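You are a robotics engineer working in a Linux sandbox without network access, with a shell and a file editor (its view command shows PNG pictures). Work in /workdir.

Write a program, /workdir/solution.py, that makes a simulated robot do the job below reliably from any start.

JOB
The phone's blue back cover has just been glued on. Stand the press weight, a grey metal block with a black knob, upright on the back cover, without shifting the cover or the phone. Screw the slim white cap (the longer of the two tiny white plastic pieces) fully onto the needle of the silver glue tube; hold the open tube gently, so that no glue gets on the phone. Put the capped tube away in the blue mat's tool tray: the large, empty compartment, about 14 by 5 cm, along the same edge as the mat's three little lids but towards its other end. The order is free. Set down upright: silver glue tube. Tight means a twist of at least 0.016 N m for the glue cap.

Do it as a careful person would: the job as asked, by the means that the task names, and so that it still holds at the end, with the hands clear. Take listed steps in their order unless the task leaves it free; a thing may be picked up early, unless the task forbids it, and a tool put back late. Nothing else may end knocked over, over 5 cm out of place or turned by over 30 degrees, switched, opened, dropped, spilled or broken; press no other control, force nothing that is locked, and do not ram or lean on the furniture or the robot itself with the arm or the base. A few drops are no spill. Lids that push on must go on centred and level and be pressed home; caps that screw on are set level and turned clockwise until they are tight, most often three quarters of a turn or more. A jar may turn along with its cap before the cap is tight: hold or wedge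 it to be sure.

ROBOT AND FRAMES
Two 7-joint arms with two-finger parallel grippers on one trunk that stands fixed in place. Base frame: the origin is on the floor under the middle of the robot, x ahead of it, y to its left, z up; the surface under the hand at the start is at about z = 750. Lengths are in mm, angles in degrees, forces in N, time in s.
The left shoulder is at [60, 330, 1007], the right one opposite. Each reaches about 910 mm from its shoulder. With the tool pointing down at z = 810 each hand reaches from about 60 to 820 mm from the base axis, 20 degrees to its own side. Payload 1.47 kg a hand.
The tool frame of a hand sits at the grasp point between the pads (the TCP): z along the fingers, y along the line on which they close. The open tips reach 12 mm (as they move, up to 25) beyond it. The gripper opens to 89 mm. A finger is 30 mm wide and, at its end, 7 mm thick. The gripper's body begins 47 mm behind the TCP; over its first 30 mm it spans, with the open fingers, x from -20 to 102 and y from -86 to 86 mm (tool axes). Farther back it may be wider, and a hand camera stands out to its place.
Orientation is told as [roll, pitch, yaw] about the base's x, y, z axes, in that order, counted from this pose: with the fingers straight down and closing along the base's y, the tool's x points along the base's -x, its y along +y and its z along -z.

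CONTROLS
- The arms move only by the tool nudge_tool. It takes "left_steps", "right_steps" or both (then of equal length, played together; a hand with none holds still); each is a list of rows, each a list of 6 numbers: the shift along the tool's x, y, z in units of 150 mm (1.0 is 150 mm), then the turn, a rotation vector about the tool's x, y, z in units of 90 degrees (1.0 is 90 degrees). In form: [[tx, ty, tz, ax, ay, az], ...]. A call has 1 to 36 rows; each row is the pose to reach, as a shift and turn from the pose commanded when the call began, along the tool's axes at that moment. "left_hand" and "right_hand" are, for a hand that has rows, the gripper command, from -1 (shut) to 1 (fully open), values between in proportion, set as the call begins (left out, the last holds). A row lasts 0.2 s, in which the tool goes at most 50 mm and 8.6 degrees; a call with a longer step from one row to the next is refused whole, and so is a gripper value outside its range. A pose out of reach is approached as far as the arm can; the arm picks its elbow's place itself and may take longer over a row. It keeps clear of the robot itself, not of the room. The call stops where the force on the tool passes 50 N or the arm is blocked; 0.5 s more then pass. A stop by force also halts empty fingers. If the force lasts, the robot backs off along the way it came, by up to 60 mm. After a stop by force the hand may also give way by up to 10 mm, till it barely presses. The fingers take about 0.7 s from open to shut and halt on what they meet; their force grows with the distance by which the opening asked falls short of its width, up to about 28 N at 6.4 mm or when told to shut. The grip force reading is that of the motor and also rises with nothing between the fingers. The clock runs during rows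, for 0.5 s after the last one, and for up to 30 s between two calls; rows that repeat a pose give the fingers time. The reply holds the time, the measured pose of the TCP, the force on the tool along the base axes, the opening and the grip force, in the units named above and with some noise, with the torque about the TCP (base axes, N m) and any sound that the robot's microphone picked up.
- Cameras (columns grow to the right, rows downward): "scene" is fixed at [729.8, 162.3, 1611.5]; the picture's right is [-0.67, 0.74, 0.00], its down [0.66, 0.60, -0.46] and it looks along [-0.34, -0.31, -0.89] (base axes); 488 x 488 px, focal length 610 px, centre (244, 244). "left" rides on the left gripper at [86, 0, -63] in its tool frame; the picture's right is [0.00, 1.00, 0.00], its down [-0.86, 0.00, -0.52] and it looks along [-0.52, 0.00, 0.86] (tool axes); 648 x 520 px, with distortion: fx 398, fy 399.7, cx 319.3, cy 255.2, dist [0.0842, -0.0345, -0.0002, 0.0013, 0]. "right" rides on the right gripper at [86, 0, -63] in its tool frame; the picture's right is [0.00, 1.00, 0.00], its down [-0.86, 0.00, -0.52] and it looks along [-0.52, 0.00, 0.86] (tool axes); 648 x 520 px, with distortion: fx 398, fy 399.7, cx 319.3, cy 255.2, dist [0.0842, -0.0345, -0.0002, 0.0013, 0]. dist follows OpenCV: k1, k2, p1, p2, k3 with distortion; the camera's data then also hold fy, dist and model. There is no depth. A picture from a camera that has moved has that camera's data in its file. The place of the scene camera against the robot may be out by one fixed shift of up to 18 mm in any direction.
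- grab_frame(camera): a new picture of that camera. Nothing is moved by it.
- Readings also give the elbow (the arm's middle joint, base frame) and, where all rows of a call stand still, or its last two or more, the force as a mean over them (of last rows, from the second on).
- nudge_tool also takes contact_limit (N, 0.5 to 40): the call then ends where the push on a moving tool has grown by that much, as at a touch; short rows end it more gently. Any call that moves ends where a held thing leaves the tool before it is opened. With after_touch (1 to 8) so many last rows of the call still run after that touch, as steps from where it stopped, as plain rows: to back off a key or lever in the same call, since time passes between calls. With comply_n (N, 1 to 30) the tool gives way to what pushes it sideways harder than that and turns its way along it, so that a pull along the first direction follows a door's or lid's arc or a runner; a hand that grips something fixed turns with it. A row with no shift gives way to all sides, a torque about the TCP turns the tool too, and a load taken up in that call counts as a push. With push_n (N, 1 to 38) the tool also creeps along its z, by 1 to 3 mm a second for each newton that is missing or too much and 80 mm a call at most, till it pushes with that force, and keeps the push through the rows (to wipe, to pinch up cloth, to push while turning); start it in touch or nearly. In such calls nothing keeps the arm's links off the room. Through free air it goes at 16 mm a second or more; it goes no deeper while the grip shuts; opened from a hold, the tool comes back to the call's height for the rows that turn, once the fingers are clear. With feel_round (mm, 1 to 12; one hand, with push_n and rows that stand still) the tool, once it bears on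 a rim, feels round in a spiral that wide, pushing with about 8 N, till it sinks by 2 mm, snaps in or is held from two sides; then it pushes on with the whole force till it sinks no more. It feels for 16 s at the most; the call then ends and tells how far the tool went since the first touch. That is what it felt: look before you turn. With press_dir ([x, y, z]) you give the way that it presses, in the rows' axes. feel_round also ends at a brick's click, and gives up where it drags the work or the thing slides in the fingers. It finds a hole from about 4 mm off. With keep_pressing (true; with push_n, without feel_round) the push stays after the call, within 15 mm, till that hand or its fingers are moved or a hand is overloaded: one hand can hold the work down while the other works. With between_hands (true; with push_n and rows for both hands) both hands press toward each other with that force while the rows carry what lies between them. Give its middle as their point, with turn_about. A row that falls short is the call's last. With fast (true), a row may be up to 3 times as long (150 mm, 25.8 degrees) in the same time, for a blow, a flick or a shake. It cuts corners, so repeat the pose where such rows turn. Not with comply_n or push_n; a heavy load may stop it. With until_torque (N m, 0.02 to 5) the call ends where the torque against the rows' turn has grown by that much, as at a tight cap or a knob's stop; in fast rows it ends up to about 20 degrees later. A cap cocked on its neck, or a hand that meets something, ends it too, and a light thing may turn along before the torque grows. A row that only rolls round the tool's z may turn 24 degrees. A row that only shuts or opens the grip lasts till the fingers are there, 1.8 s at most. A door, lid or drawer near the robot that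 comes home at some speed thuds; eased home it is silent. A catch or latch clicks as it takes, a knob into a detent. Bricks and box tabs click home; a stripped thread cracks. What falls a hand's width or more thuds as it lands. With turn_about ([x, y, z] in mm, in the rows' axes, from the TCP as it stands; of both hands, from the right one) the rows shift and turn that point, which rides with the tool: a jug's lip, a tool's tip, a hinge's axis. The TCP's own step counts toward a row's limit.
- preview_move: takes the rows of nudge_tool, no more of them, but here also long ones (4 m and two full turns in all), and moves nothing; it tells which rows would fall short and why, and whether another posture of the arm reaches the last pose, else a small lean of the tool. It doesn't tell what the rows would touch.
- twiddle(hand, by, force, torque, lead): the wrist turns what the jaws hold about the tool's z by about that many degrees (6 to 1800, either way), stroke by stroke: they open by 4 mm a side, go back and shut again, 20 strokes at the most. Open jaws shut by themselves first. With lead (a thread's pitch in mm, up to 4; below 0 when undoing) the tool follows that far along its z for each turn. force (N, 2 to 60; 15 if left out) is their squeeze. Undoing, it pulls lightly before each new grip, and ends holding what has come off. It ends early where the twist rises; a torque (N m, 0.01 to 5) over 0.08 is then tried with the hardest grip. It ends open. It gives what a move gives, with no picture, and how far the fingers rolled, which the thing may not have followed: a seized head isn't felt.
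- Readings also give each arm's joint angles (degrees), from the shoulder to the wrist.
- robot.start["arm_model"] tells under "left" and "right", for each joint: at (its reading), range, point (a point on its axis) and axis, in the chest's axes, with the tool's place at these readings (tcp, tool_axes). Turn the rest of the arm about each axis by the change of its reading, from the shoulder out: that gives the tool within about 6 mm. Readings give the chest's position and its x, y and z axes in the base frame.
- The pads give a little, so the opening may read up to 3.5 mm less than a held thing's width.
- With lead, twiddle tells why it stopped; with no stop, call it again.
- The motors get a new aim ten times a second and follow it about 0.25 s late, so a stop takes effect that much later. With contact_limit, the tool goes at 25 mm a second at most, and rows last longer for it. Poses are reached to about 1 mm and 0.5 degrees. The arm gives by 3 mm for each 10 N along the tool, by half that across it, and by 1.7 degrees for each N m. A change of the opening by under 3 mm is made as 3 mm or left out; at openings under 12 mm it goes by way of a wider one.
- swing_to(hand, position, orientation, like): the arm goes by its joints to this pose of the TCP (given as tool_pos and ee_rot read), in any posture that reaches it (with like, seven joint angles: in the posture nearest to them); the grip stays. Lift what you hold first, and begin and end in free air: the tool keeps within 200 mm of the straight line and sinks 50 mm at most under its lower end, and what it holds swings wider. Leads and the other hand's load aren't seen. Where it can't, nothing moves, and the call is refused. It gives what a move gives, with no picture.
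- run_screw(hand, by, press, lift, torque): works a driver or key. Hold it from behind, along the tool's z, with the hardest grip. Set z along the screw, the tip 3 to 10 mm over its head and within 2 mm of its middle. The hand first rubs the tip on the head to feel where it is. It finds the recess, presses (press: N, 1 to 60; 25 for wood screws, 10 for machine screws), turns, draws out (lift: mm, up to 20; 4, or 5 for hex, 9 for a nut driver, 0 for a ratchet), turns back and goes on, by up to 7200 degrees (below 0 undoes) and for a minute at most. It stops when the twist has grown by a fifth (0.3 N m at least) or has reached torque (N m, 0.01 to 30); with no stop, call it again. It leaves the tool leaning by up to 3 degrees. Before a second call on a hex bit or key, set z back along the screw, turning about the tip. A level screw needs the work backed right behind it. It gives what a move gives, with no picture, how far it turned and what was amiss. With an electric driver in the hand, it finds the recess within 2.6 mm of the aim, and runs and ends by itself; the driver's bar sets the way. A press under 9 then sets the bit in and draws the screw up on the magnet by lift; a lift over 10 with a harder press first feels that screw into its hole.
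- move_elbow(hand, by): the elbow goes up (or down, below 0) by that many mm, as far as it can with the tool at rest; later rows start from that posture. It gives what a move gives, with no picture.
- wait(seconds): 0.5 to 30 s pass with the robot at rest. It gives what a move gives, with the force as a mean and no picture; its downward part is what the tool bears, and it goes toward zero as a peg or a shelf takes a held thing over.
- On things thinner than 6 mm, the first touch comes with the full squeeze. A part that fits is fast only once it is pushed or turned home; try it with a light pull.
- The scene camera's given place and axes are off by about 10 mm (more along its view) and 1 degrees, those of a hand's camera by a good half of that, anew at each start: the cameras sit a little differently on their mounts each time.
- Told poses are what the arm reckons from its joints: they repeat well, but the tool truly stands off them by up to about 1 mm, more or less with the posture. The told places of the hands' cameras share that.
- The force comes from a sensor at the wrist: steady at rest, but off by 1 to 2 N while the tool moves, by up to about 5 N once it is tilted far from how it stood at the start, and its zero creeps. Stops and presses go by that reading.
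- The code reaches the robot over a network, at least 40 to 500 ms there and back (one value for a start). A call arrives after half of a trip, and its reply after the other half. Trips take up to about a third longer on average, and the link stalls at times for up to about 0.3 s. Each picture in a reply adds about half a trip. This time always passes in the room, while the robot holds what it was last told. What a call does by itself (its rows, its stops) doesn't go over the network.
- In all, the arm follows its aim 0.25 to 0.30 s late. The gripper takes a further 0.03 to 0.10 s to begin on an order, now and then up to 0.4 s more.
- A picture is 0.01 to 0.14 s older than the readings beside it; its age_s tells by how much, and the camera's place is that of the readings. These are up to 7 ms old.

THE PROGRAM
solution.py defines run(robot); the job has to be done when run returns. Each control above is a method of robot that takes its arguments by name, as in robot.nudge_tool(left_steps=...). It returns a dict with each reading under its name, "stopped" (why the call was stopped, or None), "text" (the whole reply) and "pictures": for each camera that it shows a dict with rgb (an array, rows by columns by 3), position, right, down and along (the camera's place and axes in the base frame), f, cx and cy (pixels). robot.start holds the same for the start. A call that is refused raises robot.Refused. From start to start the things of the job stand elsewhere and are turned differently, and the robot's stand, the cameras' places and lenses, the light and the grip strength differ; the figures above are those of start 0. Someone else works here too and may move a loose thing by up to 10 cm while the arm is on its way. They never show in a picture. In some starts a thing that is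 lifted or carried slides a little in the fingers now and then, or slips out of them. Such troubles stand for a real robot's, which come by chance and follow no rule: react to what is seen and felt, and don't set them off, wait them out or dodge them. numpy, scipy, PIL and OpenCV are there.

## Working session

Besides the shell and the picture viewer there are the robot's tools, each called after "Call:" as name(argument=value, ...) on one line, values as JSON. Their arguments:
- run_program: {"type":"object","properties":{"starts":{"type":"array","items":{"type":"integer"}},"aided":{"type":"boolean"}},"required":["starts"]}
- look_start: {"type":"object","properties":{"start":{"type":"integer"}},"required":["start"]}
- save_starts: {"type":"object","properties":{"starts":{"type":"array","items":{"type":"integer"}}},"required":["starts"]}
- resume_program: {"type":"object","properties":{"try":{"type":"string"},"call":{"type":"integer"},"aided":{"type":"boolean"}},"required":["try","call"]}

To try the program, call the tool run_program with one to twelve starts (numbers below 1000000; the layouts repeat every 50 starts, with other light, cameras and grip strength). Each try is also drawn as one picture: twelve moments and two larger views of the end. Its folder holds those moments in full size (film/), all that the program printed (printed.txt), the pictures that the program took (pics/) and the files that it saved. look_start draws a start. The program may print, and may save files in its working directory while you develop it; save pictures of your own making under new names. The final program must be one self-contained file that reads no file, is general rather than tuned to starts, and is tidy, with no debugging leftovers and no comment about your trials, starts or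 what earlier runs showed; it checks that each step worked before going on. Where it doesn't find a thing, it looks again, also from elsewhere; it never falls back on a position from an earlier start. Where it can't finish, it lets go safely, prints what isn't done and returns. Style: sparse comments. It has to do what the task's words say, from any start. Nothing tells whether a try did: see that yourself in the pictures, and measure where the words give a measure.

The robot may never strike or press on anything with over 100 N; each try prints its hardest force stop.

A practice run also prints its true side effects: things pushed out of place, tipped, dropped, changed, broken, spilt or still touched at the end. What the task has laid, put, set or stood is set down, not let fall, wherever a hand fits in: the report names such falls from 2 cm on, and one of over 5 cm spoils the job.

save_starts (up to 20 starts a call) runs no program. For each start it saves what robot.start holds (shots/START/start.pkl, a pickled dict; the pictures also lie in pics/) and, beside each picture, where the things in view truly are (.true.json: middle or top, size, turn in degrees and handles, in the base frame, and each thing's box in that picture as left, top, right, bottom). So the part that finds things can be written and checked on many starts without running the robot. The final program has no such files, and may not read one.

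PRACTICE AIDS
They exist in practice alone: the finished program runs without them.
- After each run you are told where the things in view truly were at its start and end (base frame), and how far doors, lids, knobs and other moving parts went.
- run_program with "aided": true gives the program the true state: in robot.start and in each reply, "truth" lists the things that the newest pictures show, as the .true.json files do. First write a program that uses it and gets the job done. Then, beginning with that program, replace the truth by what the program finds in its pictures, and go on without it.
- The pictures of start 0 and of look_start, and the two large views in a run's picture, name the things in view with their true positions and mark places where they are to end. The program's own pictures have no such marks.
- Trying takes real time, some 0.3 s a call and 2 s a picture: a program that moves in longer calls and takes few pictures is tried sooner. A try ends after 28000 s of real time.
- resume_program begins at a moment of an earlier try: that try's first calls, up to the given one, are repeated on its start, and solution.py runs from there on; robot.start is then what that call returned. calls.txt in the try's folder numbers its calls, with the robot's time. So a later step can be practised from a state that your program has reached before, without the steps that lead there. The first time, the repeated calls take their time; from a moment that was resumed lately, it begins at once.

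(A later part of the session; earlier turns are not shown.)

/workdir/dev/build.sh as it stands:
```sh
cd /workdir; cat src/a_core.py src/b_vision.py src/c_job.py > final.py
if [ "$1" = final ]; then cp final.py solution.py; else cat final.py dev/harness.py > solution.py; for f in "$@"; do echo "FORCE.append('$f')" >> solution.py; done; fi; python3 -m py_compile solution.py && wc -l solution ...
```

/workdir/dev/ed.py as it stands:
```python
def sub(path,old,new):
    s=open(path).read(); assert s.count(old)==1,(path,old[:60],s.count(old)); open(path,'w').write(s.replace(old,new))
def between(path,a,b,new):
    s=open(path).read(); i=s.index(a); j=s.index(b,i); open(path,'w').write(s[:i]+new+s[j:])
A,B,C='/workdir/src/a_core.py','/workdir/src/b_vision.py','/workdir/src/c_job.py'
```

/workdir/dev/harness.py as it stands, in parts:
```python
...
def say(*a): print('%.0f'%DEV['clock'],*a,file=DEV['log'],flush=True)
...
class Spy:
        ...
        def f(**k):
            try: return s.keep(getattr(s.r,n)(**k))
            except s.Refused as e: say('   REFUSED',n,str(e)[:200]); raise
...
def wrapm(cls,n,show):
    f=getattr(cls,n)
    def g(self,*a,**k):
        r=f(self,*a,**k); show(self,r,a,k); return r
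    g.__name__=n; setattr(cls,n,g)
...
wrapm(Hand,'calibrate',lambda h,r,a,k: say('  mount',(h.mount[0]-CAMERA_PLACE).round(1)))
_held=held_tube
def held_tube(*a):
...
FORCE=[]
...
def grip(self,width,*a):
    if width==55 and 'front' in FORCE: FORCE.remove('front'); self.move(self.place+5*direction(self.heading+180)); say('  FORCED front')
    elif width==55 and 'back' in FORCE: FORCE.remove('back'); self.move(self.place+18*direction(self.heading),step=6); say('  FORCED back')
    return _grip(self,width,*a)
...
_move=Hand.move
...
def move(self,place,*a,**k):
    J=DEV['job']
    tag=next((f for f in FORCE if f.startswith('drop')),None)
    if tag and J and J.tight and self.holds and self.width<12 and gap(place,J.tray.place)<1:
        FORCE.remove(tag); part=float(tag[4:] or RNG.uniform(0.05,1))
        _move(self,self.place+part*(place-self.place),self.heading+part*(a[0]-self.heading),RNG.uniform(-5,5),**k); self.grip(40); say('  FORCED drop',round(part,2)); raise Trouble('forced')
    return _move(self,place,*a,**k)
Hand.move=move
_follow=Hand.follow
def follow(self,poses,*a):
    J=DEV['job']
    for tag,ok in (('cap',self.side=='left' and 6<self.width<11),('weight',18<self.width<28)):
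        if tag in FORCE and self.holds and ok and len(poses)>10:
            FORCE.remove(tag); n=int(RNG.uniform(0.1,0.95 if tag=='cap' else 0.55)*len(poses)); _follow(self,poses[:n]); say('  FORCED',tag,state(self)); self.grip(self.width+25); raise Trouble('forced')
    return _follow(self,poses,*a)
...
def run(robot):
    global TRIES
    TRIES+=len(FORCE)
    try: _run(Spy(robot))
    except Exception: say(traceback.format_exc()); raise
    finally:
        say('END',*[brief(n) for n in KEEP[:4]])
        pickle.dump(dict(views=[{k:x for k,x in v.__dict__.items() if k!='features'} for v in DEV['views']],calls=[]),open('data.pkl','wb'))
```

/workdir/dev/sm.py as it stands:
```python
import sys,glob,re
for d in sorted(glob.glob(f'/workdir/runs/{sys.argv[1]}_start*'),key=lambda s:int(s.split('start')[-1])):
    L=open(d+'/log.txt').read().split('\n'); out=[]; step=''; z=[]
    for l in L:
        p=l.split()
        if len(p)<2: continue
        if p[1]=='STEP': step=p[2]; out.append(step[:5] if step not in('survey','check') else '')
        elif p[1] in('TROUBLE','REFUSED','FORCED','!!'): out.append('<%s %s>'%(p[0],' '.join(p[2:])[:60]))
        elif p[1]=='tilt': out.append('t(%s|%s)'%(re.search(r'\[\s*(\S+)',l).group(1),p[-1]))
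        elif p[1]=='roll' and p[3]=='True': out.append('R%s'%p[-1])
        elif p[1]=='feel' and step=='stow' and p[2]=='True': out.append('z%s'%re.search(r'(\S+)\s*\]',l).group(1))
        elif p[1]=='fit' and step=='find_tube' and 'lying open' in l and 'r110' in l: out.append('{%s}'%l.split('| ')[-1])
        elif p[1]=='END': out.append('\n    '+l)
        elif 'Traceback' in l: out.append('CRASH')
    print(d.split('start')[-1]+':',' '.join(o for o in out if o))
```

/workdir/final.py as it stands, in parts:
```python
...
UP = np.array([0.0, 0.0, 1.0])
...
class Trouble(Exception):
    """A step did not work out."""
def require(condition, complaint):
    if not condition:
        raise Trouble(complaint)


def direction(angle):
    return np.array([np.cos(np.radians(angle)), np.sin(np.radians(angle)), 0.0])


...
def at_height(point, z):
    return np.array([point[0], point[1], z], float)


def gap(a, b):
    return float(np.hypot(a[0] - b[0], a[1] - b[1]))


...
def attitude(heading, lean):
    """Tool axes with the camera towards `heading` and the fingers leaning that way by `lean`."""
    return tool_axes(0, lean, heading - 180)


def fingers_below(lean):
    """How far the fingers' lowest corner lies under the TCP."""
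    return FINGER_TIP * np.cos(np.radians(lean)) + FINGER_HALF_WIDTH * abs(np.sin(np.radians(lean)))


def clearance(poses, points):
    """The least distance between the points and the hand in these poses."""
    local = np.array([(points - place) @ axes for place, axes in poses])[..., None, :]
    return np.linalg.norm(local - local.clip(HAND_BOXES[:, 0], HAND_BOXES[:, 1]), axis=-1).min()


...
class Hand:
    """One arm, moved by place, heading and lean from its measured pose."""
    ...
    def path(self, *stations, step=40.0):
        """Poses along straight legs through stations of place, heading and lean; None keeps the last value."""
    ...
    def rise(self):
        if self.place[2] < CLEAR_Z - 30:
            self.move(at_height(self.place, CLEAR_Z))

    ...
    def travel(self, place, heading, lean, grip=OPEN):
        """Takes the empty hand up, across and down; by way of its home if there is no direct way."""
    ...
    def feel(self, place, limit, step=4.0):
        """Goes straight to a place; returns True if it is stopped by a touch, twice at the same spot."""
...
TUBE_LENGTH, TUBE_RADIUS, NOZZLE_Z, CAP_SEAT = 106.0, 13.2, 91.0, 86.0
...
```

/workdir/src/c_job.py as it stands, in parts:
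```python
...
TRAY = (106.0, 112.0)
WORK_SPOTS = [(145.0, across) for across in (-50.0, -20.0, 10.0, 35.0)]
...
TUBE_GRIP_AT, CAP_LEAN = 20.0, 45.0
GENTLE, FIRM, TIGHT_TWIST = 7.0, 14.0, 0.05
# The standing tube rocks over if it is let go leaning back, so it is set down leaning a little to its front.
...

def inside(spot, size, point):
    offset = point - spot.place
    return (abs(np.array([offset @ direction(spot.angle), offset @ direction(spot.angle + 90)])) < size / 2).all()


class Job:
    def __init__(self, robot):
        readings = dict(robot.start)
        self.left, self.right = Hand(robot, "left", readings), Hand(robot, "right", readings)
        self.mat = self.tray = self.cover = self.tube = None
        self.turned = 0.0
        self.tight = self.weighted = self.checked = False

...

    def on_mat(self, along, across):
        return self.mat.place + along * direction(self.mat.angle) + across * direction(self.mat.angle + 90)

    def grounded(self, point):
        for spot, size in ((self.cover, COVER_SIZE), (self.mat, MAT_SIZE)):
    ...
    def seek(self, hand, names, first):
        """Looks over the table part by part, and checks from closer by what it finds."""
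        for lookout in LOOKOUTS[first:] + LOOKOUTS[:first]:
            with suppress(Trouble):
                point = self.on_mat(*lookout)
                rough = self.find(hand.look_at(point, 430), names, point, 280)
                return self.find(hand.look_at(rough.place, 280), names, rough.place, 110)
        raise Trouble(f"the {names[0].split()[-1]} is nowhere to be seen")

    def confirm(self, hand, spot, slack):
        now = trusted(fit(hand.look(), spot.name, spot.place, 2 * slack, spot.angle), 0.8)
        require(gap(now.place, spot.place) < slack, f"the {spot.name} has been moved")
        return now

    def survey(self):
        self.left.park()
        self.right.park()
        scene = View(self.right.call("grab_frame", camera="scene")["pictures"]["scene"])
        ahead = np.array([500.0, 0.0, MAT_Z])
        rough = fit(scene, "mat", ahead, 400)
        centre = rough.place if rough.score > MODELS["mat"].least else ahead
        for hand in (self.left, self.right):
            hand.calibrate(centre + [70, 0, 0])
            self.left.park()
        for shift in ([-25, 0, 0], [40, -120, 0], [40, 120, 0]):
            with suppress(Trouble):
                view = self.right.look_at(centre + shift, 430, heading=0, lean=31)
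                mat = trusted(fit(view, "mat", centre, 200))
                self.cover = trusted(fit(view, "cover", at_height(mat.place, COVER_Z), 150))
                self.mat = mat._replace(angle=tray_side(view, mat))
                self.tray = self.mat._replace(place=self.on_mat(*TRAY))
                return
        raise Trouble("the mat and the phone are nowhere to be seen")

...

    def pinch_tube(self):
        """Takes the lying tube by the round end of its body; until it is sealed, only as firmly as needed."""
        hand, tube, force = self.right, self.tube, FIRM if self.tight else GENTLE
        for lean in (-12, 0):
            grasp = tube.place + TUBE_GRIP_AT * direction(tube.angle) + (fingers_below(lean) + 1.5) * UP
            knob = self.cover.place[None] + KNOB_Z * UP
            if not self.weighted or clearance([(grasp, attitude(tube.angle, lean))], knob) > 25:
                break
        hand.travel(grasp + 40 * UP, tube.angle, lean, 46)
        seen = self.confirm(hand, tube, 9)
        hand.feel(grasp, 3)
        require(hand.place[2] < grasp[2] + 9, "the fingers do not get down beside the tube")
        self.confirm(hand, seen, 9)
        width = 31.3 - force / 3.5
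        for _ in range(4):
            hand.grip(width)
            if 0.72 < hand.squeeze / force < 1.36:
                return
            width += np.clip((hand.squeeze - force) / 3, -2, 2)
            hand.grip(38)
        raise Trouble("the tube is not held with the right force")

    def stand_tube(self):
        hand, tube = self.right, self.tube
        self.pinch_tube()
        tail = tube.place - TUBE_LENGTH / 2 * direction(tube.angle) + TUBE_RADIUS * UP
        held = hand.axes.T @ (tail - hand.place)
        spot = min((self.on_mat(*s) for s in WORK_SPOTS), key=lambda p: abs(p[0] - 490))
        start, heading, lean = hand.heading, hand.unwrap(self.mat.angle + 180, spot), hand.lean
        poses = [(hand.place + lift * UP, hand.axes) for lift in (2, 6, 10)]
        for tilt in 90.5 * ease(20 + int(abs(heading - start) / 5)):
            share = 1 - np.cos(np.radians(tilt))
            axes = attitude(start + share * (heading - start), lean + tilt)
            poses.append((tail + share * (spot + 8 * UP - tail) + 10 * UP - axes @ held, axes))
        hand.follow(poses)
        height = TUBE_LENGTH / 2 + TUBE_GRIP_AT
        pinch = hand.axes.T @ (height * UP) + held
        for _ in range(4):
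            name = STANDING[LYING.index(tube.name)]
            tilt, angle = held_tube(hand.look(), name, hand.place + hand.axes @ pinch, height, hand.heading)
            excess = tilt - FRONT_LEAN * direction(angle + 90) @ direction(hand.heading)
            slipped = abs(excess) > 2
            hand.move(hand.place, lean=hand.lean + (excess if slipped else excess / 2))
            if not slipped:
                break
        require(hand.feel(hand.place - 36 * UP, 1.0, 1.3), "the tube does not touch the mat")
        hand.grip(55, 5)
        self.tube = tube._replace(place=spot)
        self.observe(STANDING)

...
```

```bash
cd /workdir; python3 - <<'E'
import sys; sys.path.insert(0,'dev')
from ed import *
between(C,"    def pinch_tube(self):","        tail = tube.place",'''    def obstacles(self):
        """Points all over the top of the phone, and of the weight once it stands there."""
        along, across = np.mgrid[-84:85:7, -42:43:7].reshape(2, -1, 1)
        weight = 24 * (abs(along) < 45) * (abs(across) < 30) + 28 * (np.hypot(along, across) < 15)
        return place_on(self.cover, along, across) + self.weighted * weight * UP

    def reach_tube(self):
        """Goes above the first pinch that is clear of the phone, within reach and has not failed there yet."""
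        hand, tube = self.right, self.tube
        for pinch in STANDING_PINCHES + SHIFTING_PINCHES:
            station, turn, lean = pinch
            grasp = tube.place + station * direction(tube.angle) + (fingers_below(lean) + 1.5) * UP
            failed = any(old == pinch and gap(place, grasp) < 6 for old, place in self.misses)
            if not failed and clearance([(grasp, attitude(tube.angle + turn, lean))], self.obstacles()) > 4:
                self.misses.append((pinch, grasp))
                with suppress(Trouble):
                    hand.travel(grasp + 40 * UP, tube.angle + turn, lean, body_width(station) + 15)
                    return pinch, grasp
        self.misses.clear()
        raise Trouble("there is no way to take hold of the tube")

    def pinch_tube(self):
        """Takes the lying tube by its body; until it is sealed, only as firmly as needed."""
        hand, force = self.right, FIRM if self.tight else GENTLE
        pinch, grasp = self.reach_tube()
        seen = self.confirm(hand, self.tube, 14)
        hand.feel(grasp, 3)
        require(hand.place[2] < grasp[2] + 9, "the fingers do not get down beside the tube")
        self.confirm(hand, seen, 9)
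        width = body_width(pinch[0]) - force / 3.5
        for _ in range(4):
            hand.grip(width)
            if 0.72 < hand.squeeze / force < 1.36:
                self.misses.clear()
                return pinch
            width += np.clip((hand.squeeze - force) / 3, -2, 2)
            hand.grip(width + 9)
        raise Trouble("the tube is not held with the right force")

    def shift_tube(self, station, turn, lean):
        """Lays the pinched tube down where there is room to stand it up."""
        hand, along = self.right, self.mat.angle + 180
        grasp = self.work_spot + (TUBE_LENGTH / 2 + station - 15) * direction(along) + (fingers_below(lean) + 1.5) * UP
        over = grasp + 26 * UP
        hand.follow(hand.path((at_height(hand.place, over[2]), None, None), (over, None, None), (over, along + turn, None), step=20))
        hand.feel(grasp, 1.5, 2)
        hand.grip(hand.width + 18)
        self.tube = None

    def stand_tube(self):
        hand, tube, spot = self.right, self.tube, self.work_spot
        pinch = self.pinch_tube()
        if pinch in SHIFTING_PINCHES:
            return self.shift_tube(*pinch)
''')
sub(C,'''        spot = min((self.on_mat(*s) for s in WORK_SPOTS), key=lambda p: abs(p[0] - 490))
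''','')
sub(C,'''        pinch = hand.axes.T @ (height * UP) + held
''','''        gripped = hand.axes.T @ (height * UP) + held
''')
sub(C,"hand.place + hand.axes @ pinch, height","hand.place + hand.axes @ gripped, height")
sub(C,'''            slipped = abs(excess) > 2
''','''            slipped = abs(excess) > 2
            require(hand.lean + excess < 95, "the tube has turned in the fingers")
''')
sub(C,'''                self.tray = self.mat._replace(place=self.on_mat(*TRAY))
''','''                self.tray = self.mat._replace(place=place_on(self.mat, *TRAY))
                self.work_spot = min((place_on(self.mat, *s) for s in WORK_SPOTS), key=lambda p: abs(p[0] - 490))
''')
sub(C,'''    def on_mat(self, along, across):
        return self.mat.place + along * direction(self.mat.angle) + across * direction(self.mat.angle + 90)

''','')
sub(C,'''def inside(spot''','''def place_on(spot, along, across):
    return spot.place + along * direction(spot.angle) + across * direction(spot.angle + 90)


def body_width(station):
    return 35.3 - 0.2 * station


def inside(spot''')
s=open(C).read().replace("self.on_mat(*","place_on(self.mat, *"); open(C,'w').write(s)
sub(C,"self.mat = self.tray = self.cover = self.tube = None\n","self.mat = self.tray = self.work_spot = self.cover = self.tube = None\n        self.misses = []\n")
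sub(C,'''GENTLE, FIRM''','''# Ways to take the lying tube: distance from its middle towards the needle, turn of the hand against it, and lean.
STANDING_PINCHES = [(TUBE_GRIP_AT, 0, -12), (TUBE_GRIP_AT, 0, 0)]
SHIFTING_PINCHES = [(station, turn, lean) for lean in (5, 30) for station in (10, -8, -24) for turn in (0, 180)]
GENTLE, FIRM''')
H='/workdir/dev/harness.py'
sub(H,"_held=held_tube","wrapm(Job,'reach_tube',lambda h,r,a,k: say('  PINCH',r[0]))\n_held=held_tube")
sub('/workdir/dev/sm.py',"in('TROUBLE',","in('TROUBLE','PINCH',")
E
grep -n "on_mat" src/*.py dev/harness.py; python3 - <<'E'
import sys; sys.path.insert(0,'/workdir/dev')
from ed import *
H='/workdir/dev/harness.py'
sub(H,"_follow=Hand.follow",'''_shift=Job.shift_tube
_stand=Job.stand_tube
def stand_tube(self):
    tag=next((f for f in FORCE if f.startswith('lay')),None)
    if not tag: return _stand(self)
    FORCE.remove(tag); al,ac,an=map(float,tag[3:].split('_')); h=self.right; st,turn,lean=self.pinch_tube()
    a=self.mat.angle+an; g=place_on(self.mat,al,ac)+st*direction(a)+(fingers_below(lean)+1.5)*UP; o=g+30*UP
    l2=max(lean,0); w=self.work_spot+o[2]*UP-753*UP+40*direction(self.mat.angle+180)
    h.follow(h.path((at_height(h.place,o[2]),None,None),(w,None,None),(w,a+turn,None),(o,None,None),step=20)); h.feel(g,1.5,2); h.grip(h.width+10); h.rise(); say('  FORCED',tag); self.tube=None
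Job.stand_tube=stand_tube
_follow=Hand.follow''')
E
bash dev/build.sh lay60_12_178 lay50_-30_90 lay106_112_0 lay100_95_270
```

```text
955 solution.py
```

```bash
cd /workdir; python3 - <<'E'
import sys; sys.path.insert(0,'/workdir/dev')
from ed import *
H='/workdir/dev/harness.py'
sub(C,"np.mgrid[-84:85:7, -42:43:7]","np.mgrid[-81:82:9, -42:43:7]")
sub(C,"self.obstacles()) > 4","self.obstacles()) > 2.5")
sub(C,"grasp[2] + 9,","grasp[2] + 7.5,")
sub(H,"tag=next((f for f in FORCE if f.startswith('lay')),None)","tag=next((f for f in FORCE[:1] if f.startswith('lay')),None)")
sub(H,"tag=next((f for f in FORCE if f.startswith('drop')),None)","tag=next((f for f in FORCE[:1] if f.startswith(('drop','tip'))),None)")
sub(H,"        FORCE.remove(tag); part=","""        if tag=='tip':
            FORCE.remove(tag); _move(self,self.place-17*UP); self.grip(14); _move(self,self.place+30*direction(J.tube.angle+90+180*(direction(J.tube.angle+90)@direction(J.mat.angle)<0)),step=10); self.grip(40); raise Trouble('tipped')
        FORCE.remove(tag); part=""")
sub(H,"TRIES+=len(FORCE)","TRIES+=2*len(FORCE)")
E
bash dev/build.sh tip lay45_20_178 tip lay62_-30_90 tip lay106_112_0 tip lay100_85_270 tip lay106_150_90
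```

```text
963 solution.py
```

Call:
run_program(starts=[74,75], aided=true)

```text
start 74: the program ran to its end; ended at 893 s after 934 calls; force stops 0; side effects: glue tube/cap is still touched; charger is still touched; picture: runs/049_start74/film.png
truly, at the start (base frame, mm): press weight middle [714.0, -68.0, 776.0], turned 90.0 degrees; phone back cover middle [484.0, 25.0, 762.0], turned -90.0 degrees; glue tube middle [501.0, -112.0, 766.0], turned 171.0 degrees; mat tool tray top [623.0, -137.0, 753.0], turned -90.0 degrees; glue cap middle [482.0, 139.0, 757.0], turned -175.0 degrees; precision screwdriver middle [520.0, -297.0, 757.0], turned 81.0 degrees; screwdriver swivel cap middle [455.0, -286.0, 759.0], turned to 0.0 degrees (shut 0.0, open 360.0); paste jar lid middle [423.0, 300.0, 769.0], turned -90.0 degrees; opened phone middle [484.0, 25.0, 757.0], turned -83.0 degrees; stained wipe middle [458.0, 271.0, 754.0], its own corners [[463.0, 239.0, 750.0], [457.0, 232.0, 751.0], [450.0, 240.0, 752.0], [450.0, 249.0, 753.0]], 31% lying open; holder thumb screw middle [546.0, 282.0, 772.0], turned to 0.0 degrees (shut 0.0, open 360.0); solder paste jar middle [423.0, 300.0, 760.0], turned -90.0 degrees; metal opening pick middle [585.0, 105.0, 755.0], turned -90.0 degrees; dispensing tip middle [593.0, 151.0, 756.0], turned -144.0 degrees; sensor ribbon middle [462.0, -18.0, 762.0]; holder backstop middle [546.0, 282.0, 760.0], slid to 0.0 (shut 0.0, open 20.0)
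truly, at the end (base frame, mm): press weight middle [480.0, 27.0, 788.0], turned 96.0 degrees; phone back cover middle [483.0, 25.0, 762.0], turned -90.0 degrees; glue tube middle [516.0, -203.0, 795.0], turned -176.0 degrees; mat tool tray top [623.0, -137.0, 753.0], turned -90.0 degrees; glue cap middle [517.0, -229.0, 831.0], turned -87.0 degrees; precision screwdriver middle [520.0, -297.0, 757.0], turned 81.0 degrees; silicone repair mat middle [510.0, -30.0, 754.0], turned -90.0 degrees; sensor ribbon middle [462.0, -18.0, 761.0]; opened phone middle [484.0, 25.0, 757.0], turned -83.0 degrees; paste jar lid middle [423.0, 300.0, 769.0], turned -90.0 degrees; plastic pry card middle [634.0, 3.0, 753.0], turned -90.0 degrees; yellow spudger middle [640.0, 4.0, 757.0], turned -91.0 degrees; solder paste jar middle [423.0, 300.0, 760.0], turned -90.0 degrees; steel parts dish middle [735.0, -285.0, 758.0], turned -90.0 degrees; stained wipe middle [458.0, 271.0, 754.0], its own corners [[463.0, 239.0, 750.0], [457.0, 232.0, 751.0], [450.0, 240.0, 752.0], [450.0, 249.0, 753.0]], 31% lying open; holder thumb screw middle [546.0, 282.0, 772.0], turned to 0.0 degrees (shut 0.0, open 360.0)
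truly, parts that move: screwdriver swivel cap turns from 0 (shut) to 360 (open) degrees: 0 at the start, 0 to 0 on the way, 0 at the end; holder thumb screw turns from 0 (shut) to 360 (open) degrees: 0 at the start, 0 to 0 on the way, 0 at the end; holder backstop slides from 0 (shut) to 20 (open) mm: 0 at the start, 0 to 0 on the way, 0 at the end; stripper switch slides from 0 (shut) to 8 (open) mm: 0 at the start, 0 to 0 on the way, 0 at the end; sprung holder jaw slides from 0 (shut) to 24 (open) mm: -0 at the start, -0 to -0 on the way, -0 at the end; right mat lid turns from 0 (shut) to 150 (open) degrees: -0 at the start, -0 to -0 on the way, -0 at the end; middle mat lid turns from 0 (shut) to 150 (open) degrees: -0 at the start, -0 to -0 on the way, -0 at the end; left mat lid turns from 0 (shut) to 150 (open) degrees: -0 at the start, -0 to -0 on the way, -0 at the end
here to be seen
find_tube: the tube is nowhere to be seen
find_tube: the tube is nowhere to be seen
find_tube: the tube is nowhere to be seen
find_tube: the tube is nowhere to be seen
find_tube: the tube is nowhere to be seen
find_tube: the tube is nowhere to be seen
find_tube: the tube is nowhere to be seen
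find_tube: the tube is nowhere to be seen
find_tube: the tube is nowhere to be seen
find_tube: the tube is nowhere to be seen
find_tube: the tube is nowhere to be seen
find_tube: the tube is nowhere to be seen
find_tube: the tube is nowhere to be seen
find_tube: the tube is nowhere to be seen
find_tube: the tube is nowhere to be seen
find_tube: the tube is nowhere to be seen
find_tube: the tube is nowhere to be seen
find_tube: the tube is nowhere to be seen
find_tube: the tube is nowhere to be seen
find_tube: the tube is nowhere to be seen
find_tube: the tube is nowhere to be seen
find_tube: the tube is nowhere to be seen
find_tube: the tube is nowhere to be seen
find_tube: the tube is nowhere to be seen
find_tube: the tube is nowhere to be seen
find_tube: the tube is nowhere to be seen
find_tube: the tube is nowhere to be seen
find_tube: the tube is nowhere to be seen
find_tube: the tube is nowhere to be seen
find_tube: the tube is nowhere to be seen
find_tube: the tube is nowhere to be seen
find_tube: the tube is nowhere to be seen
find_tube: the tube is nowhere to be seen
find_tube: the tube is nowhere to be seen
find_tube: the tube is nowhere to be seen
find_tube: the tube is nowhere to be seen
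find_tube: the tube is nowhere to be seen
find_tube: the tube is nowhere to be seen
find_tube: the tube is nowhere to be seen
find_tube: the tube is nowhere to be seen
find_tube: the tube is nowhere to be seen
find_tube: the tube is nowhere to be seen
find_tube: the tube is nowhere to be seen
find_tube: the tube is nowhere to be seen
find_tube: the tube is nowhere to be seen
find_tube: the tube is nowhere to be seen
find_tube: the tube is nowhere to be seen
find_tube: the tube is nowhere to be seen
find_tube: the tube is nowhere to be seen
find_tube: the tube is nowhere to be seen
find_tube: the tube is nowhere to be seen
find_tube: the tube is nowhere to be seen
find_tube: the tube is nowhere to be seen
find_tube: the tube is nowhere to be seen
find_tube: the tube is nowhere to be seen
find_tube: the tube is nowhere to be seen
find_tube: the tube is nowhere to be seen
find_tube: the tube is nowhere to be seen
Not done: the tube is not standing in the tray.

start 75: the program ran to its end; ended at 1144 s after 631 calls; force stops 0; side effects: none; picture: runs/049_start75/film.png
truly, at the start (base frame, mm): press weight middle [771.0, -182.0, 776.0], turned 89.0 degrees; phone back cover middle [534.0, -25.0, 762.0], turned -90.0 degrees; glue tube middle [551.0, -162.0, 766.0], turned 171.0 degrees; mat tool tray top [672.0, -187.0, 753.0], turned -90.0 degrees; holder thumb screw middle [596.0, 232.0, 772.0], turned to 0.0 degrees (shut 0.0, open 360.0); holder backstop middle [596.0, 232.0, 760.0], slid to 0.0 (shut 0.0, open 20.0); sprung holder jaw middle [642.0, 222.0, 762.0], slid to -0.0 (shut 0.0, open 24.0); circuit board holder middle [639.0, 225.0, 760.0], turned -102.0 degrees; stained wipe middle [508.0, 221.0, 754.0], its own corners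 [[513.0, 189.0, 750.0], [507.0, 182.0, 751.0], [500.0, 189.0, 752.0], [500.0, 198.0, 753.0]], 31% lying open; glue cap middle [533.0, 89.0, 757.0], turned -175.0 degrees; dispensing tip middle [643.0, 101.0, 756.0], turned -144.0 degrees; holder side jaw middle [693.0, 225.0, 762.0], slid to 0.0 (shut 0.0, open 16.0); left mat lid middle [685.0, 108.0, 759.0], turned to -0.0 degrees (shut 0.0, open 150.0); stripper rod middle [728.0, 249.0, 773.0], turned to 0.0 degrees (shut 0.0, open 360.0); stripper switch middle [688.0, 349.0, 801.0], slid to 0.0 (shut 0.0, open 8.0); metal opening pick middle [635.0, 55.0, 755.0], turned -90.0 degrees
truly, at the end (base frame, mm): press weight middle [533.0, -23.0, 788.0], turned 97.0 degrees; phone back cover middle [533.0, -25.0, 762.0], turned -90.0 degrees; glue tube middle [673.0, -187.0, 806.0], turned -90.0 degrees; mat tool tray top [673.0, -187.0, 753.0], turned -90.0 degrees; screwdriver swivel cap middle [498.0, -340.0, 759.0], turned to 0.0 degrees (shut 0.0, open 360.0); paste jar lid middle [473.0, 250.0, 769.0], turned -90.0 degrees; precision screwdriver middle [564.0, -345.0, 757.0], turned 85.0 degrees; stained wipe middle [508.0, 221.0, 754.0], its own corners [[513.0, 189.0, 750.0], [507.0, 182.0, 751.0], [500.0, 189.0, 752.0], [500.0, 198.0, 753.0]], 31% lying open; battery charger middle [595.0, -552.0, 758.0], turned -91.0 degrees; charger switch middle [568.0, -604.0, 769.0], slid to 0.0 (shut 0.0, open 10.0); glue cap middle [673.0, -187.0, 850.0], turned 1.0 degrees; sprung holder jaw middle [642.0, 222.0, 762.0], slid to -0.0 (shut 0.0, open 24.0); circuit board holder middle [639.0, 225.0, 760.0], turned -102.0 degrees; spare battery middle [700.0, -545.0, 752.0], turned -87.0 degrees; silicone repair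 mat middle [560.0, -81.0, 754.0], turned -90.0 degrees; dispensing tip middle [643.0, 101.0, 756.0], turned -144.0 degrees
truly, parts that move: holder thumb screw turns from 0 (shut) to 360 (open) degrees: 0 at the start, 0 to 0 on the way, 0 at the end; holder backstop slides from 0 (shut) to 20 (open) mm: 0 at the start, 0 to 0 on the way, 0 at the end; sprung holder jaw slides from 0 (shut) to 24 (open) mm: -0 at the start, -0 to -0 on the way, -0 at the end; holder side jaw slides from 0 (shut) to 16 (open) mm: 0 at the start, 0 to 0 on the way, 0 at the end; left mat lid turns from 0 (shut) to 150 (open) degrees: -0 at the start, -0 to -0 on the way, -0 at the end; stripper rod turns from 0 (shut) to 360 (open) degrees: 0 at the start, 0 to 0 on the way, 0 at the end; stripper switch slides from 0 (shut) to 8 (open) mm: 0 at the start, 0 to 0 on the way, 0 at the end; screwdriver swivel cap turns from 0 (shut) to 360 (open) degrees: 0 at the start, -0.2 to 0.1 on the way, 0 at the end
stand_tube: the lying open tube has been moved
stow: tipped
stow: tipped
stow: tipped
stow: tipped
stand_tube: the standing open tube is not where it was looked for
stow: tipped
stand_tube: a pose is out of the right arm's reach
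find_tube: the tube is nowhere to be seen
stand_tube: the right hand was stopped: stopped in row 14 (right hand): the arm was blocked; the commanded pose is now the measured one
```

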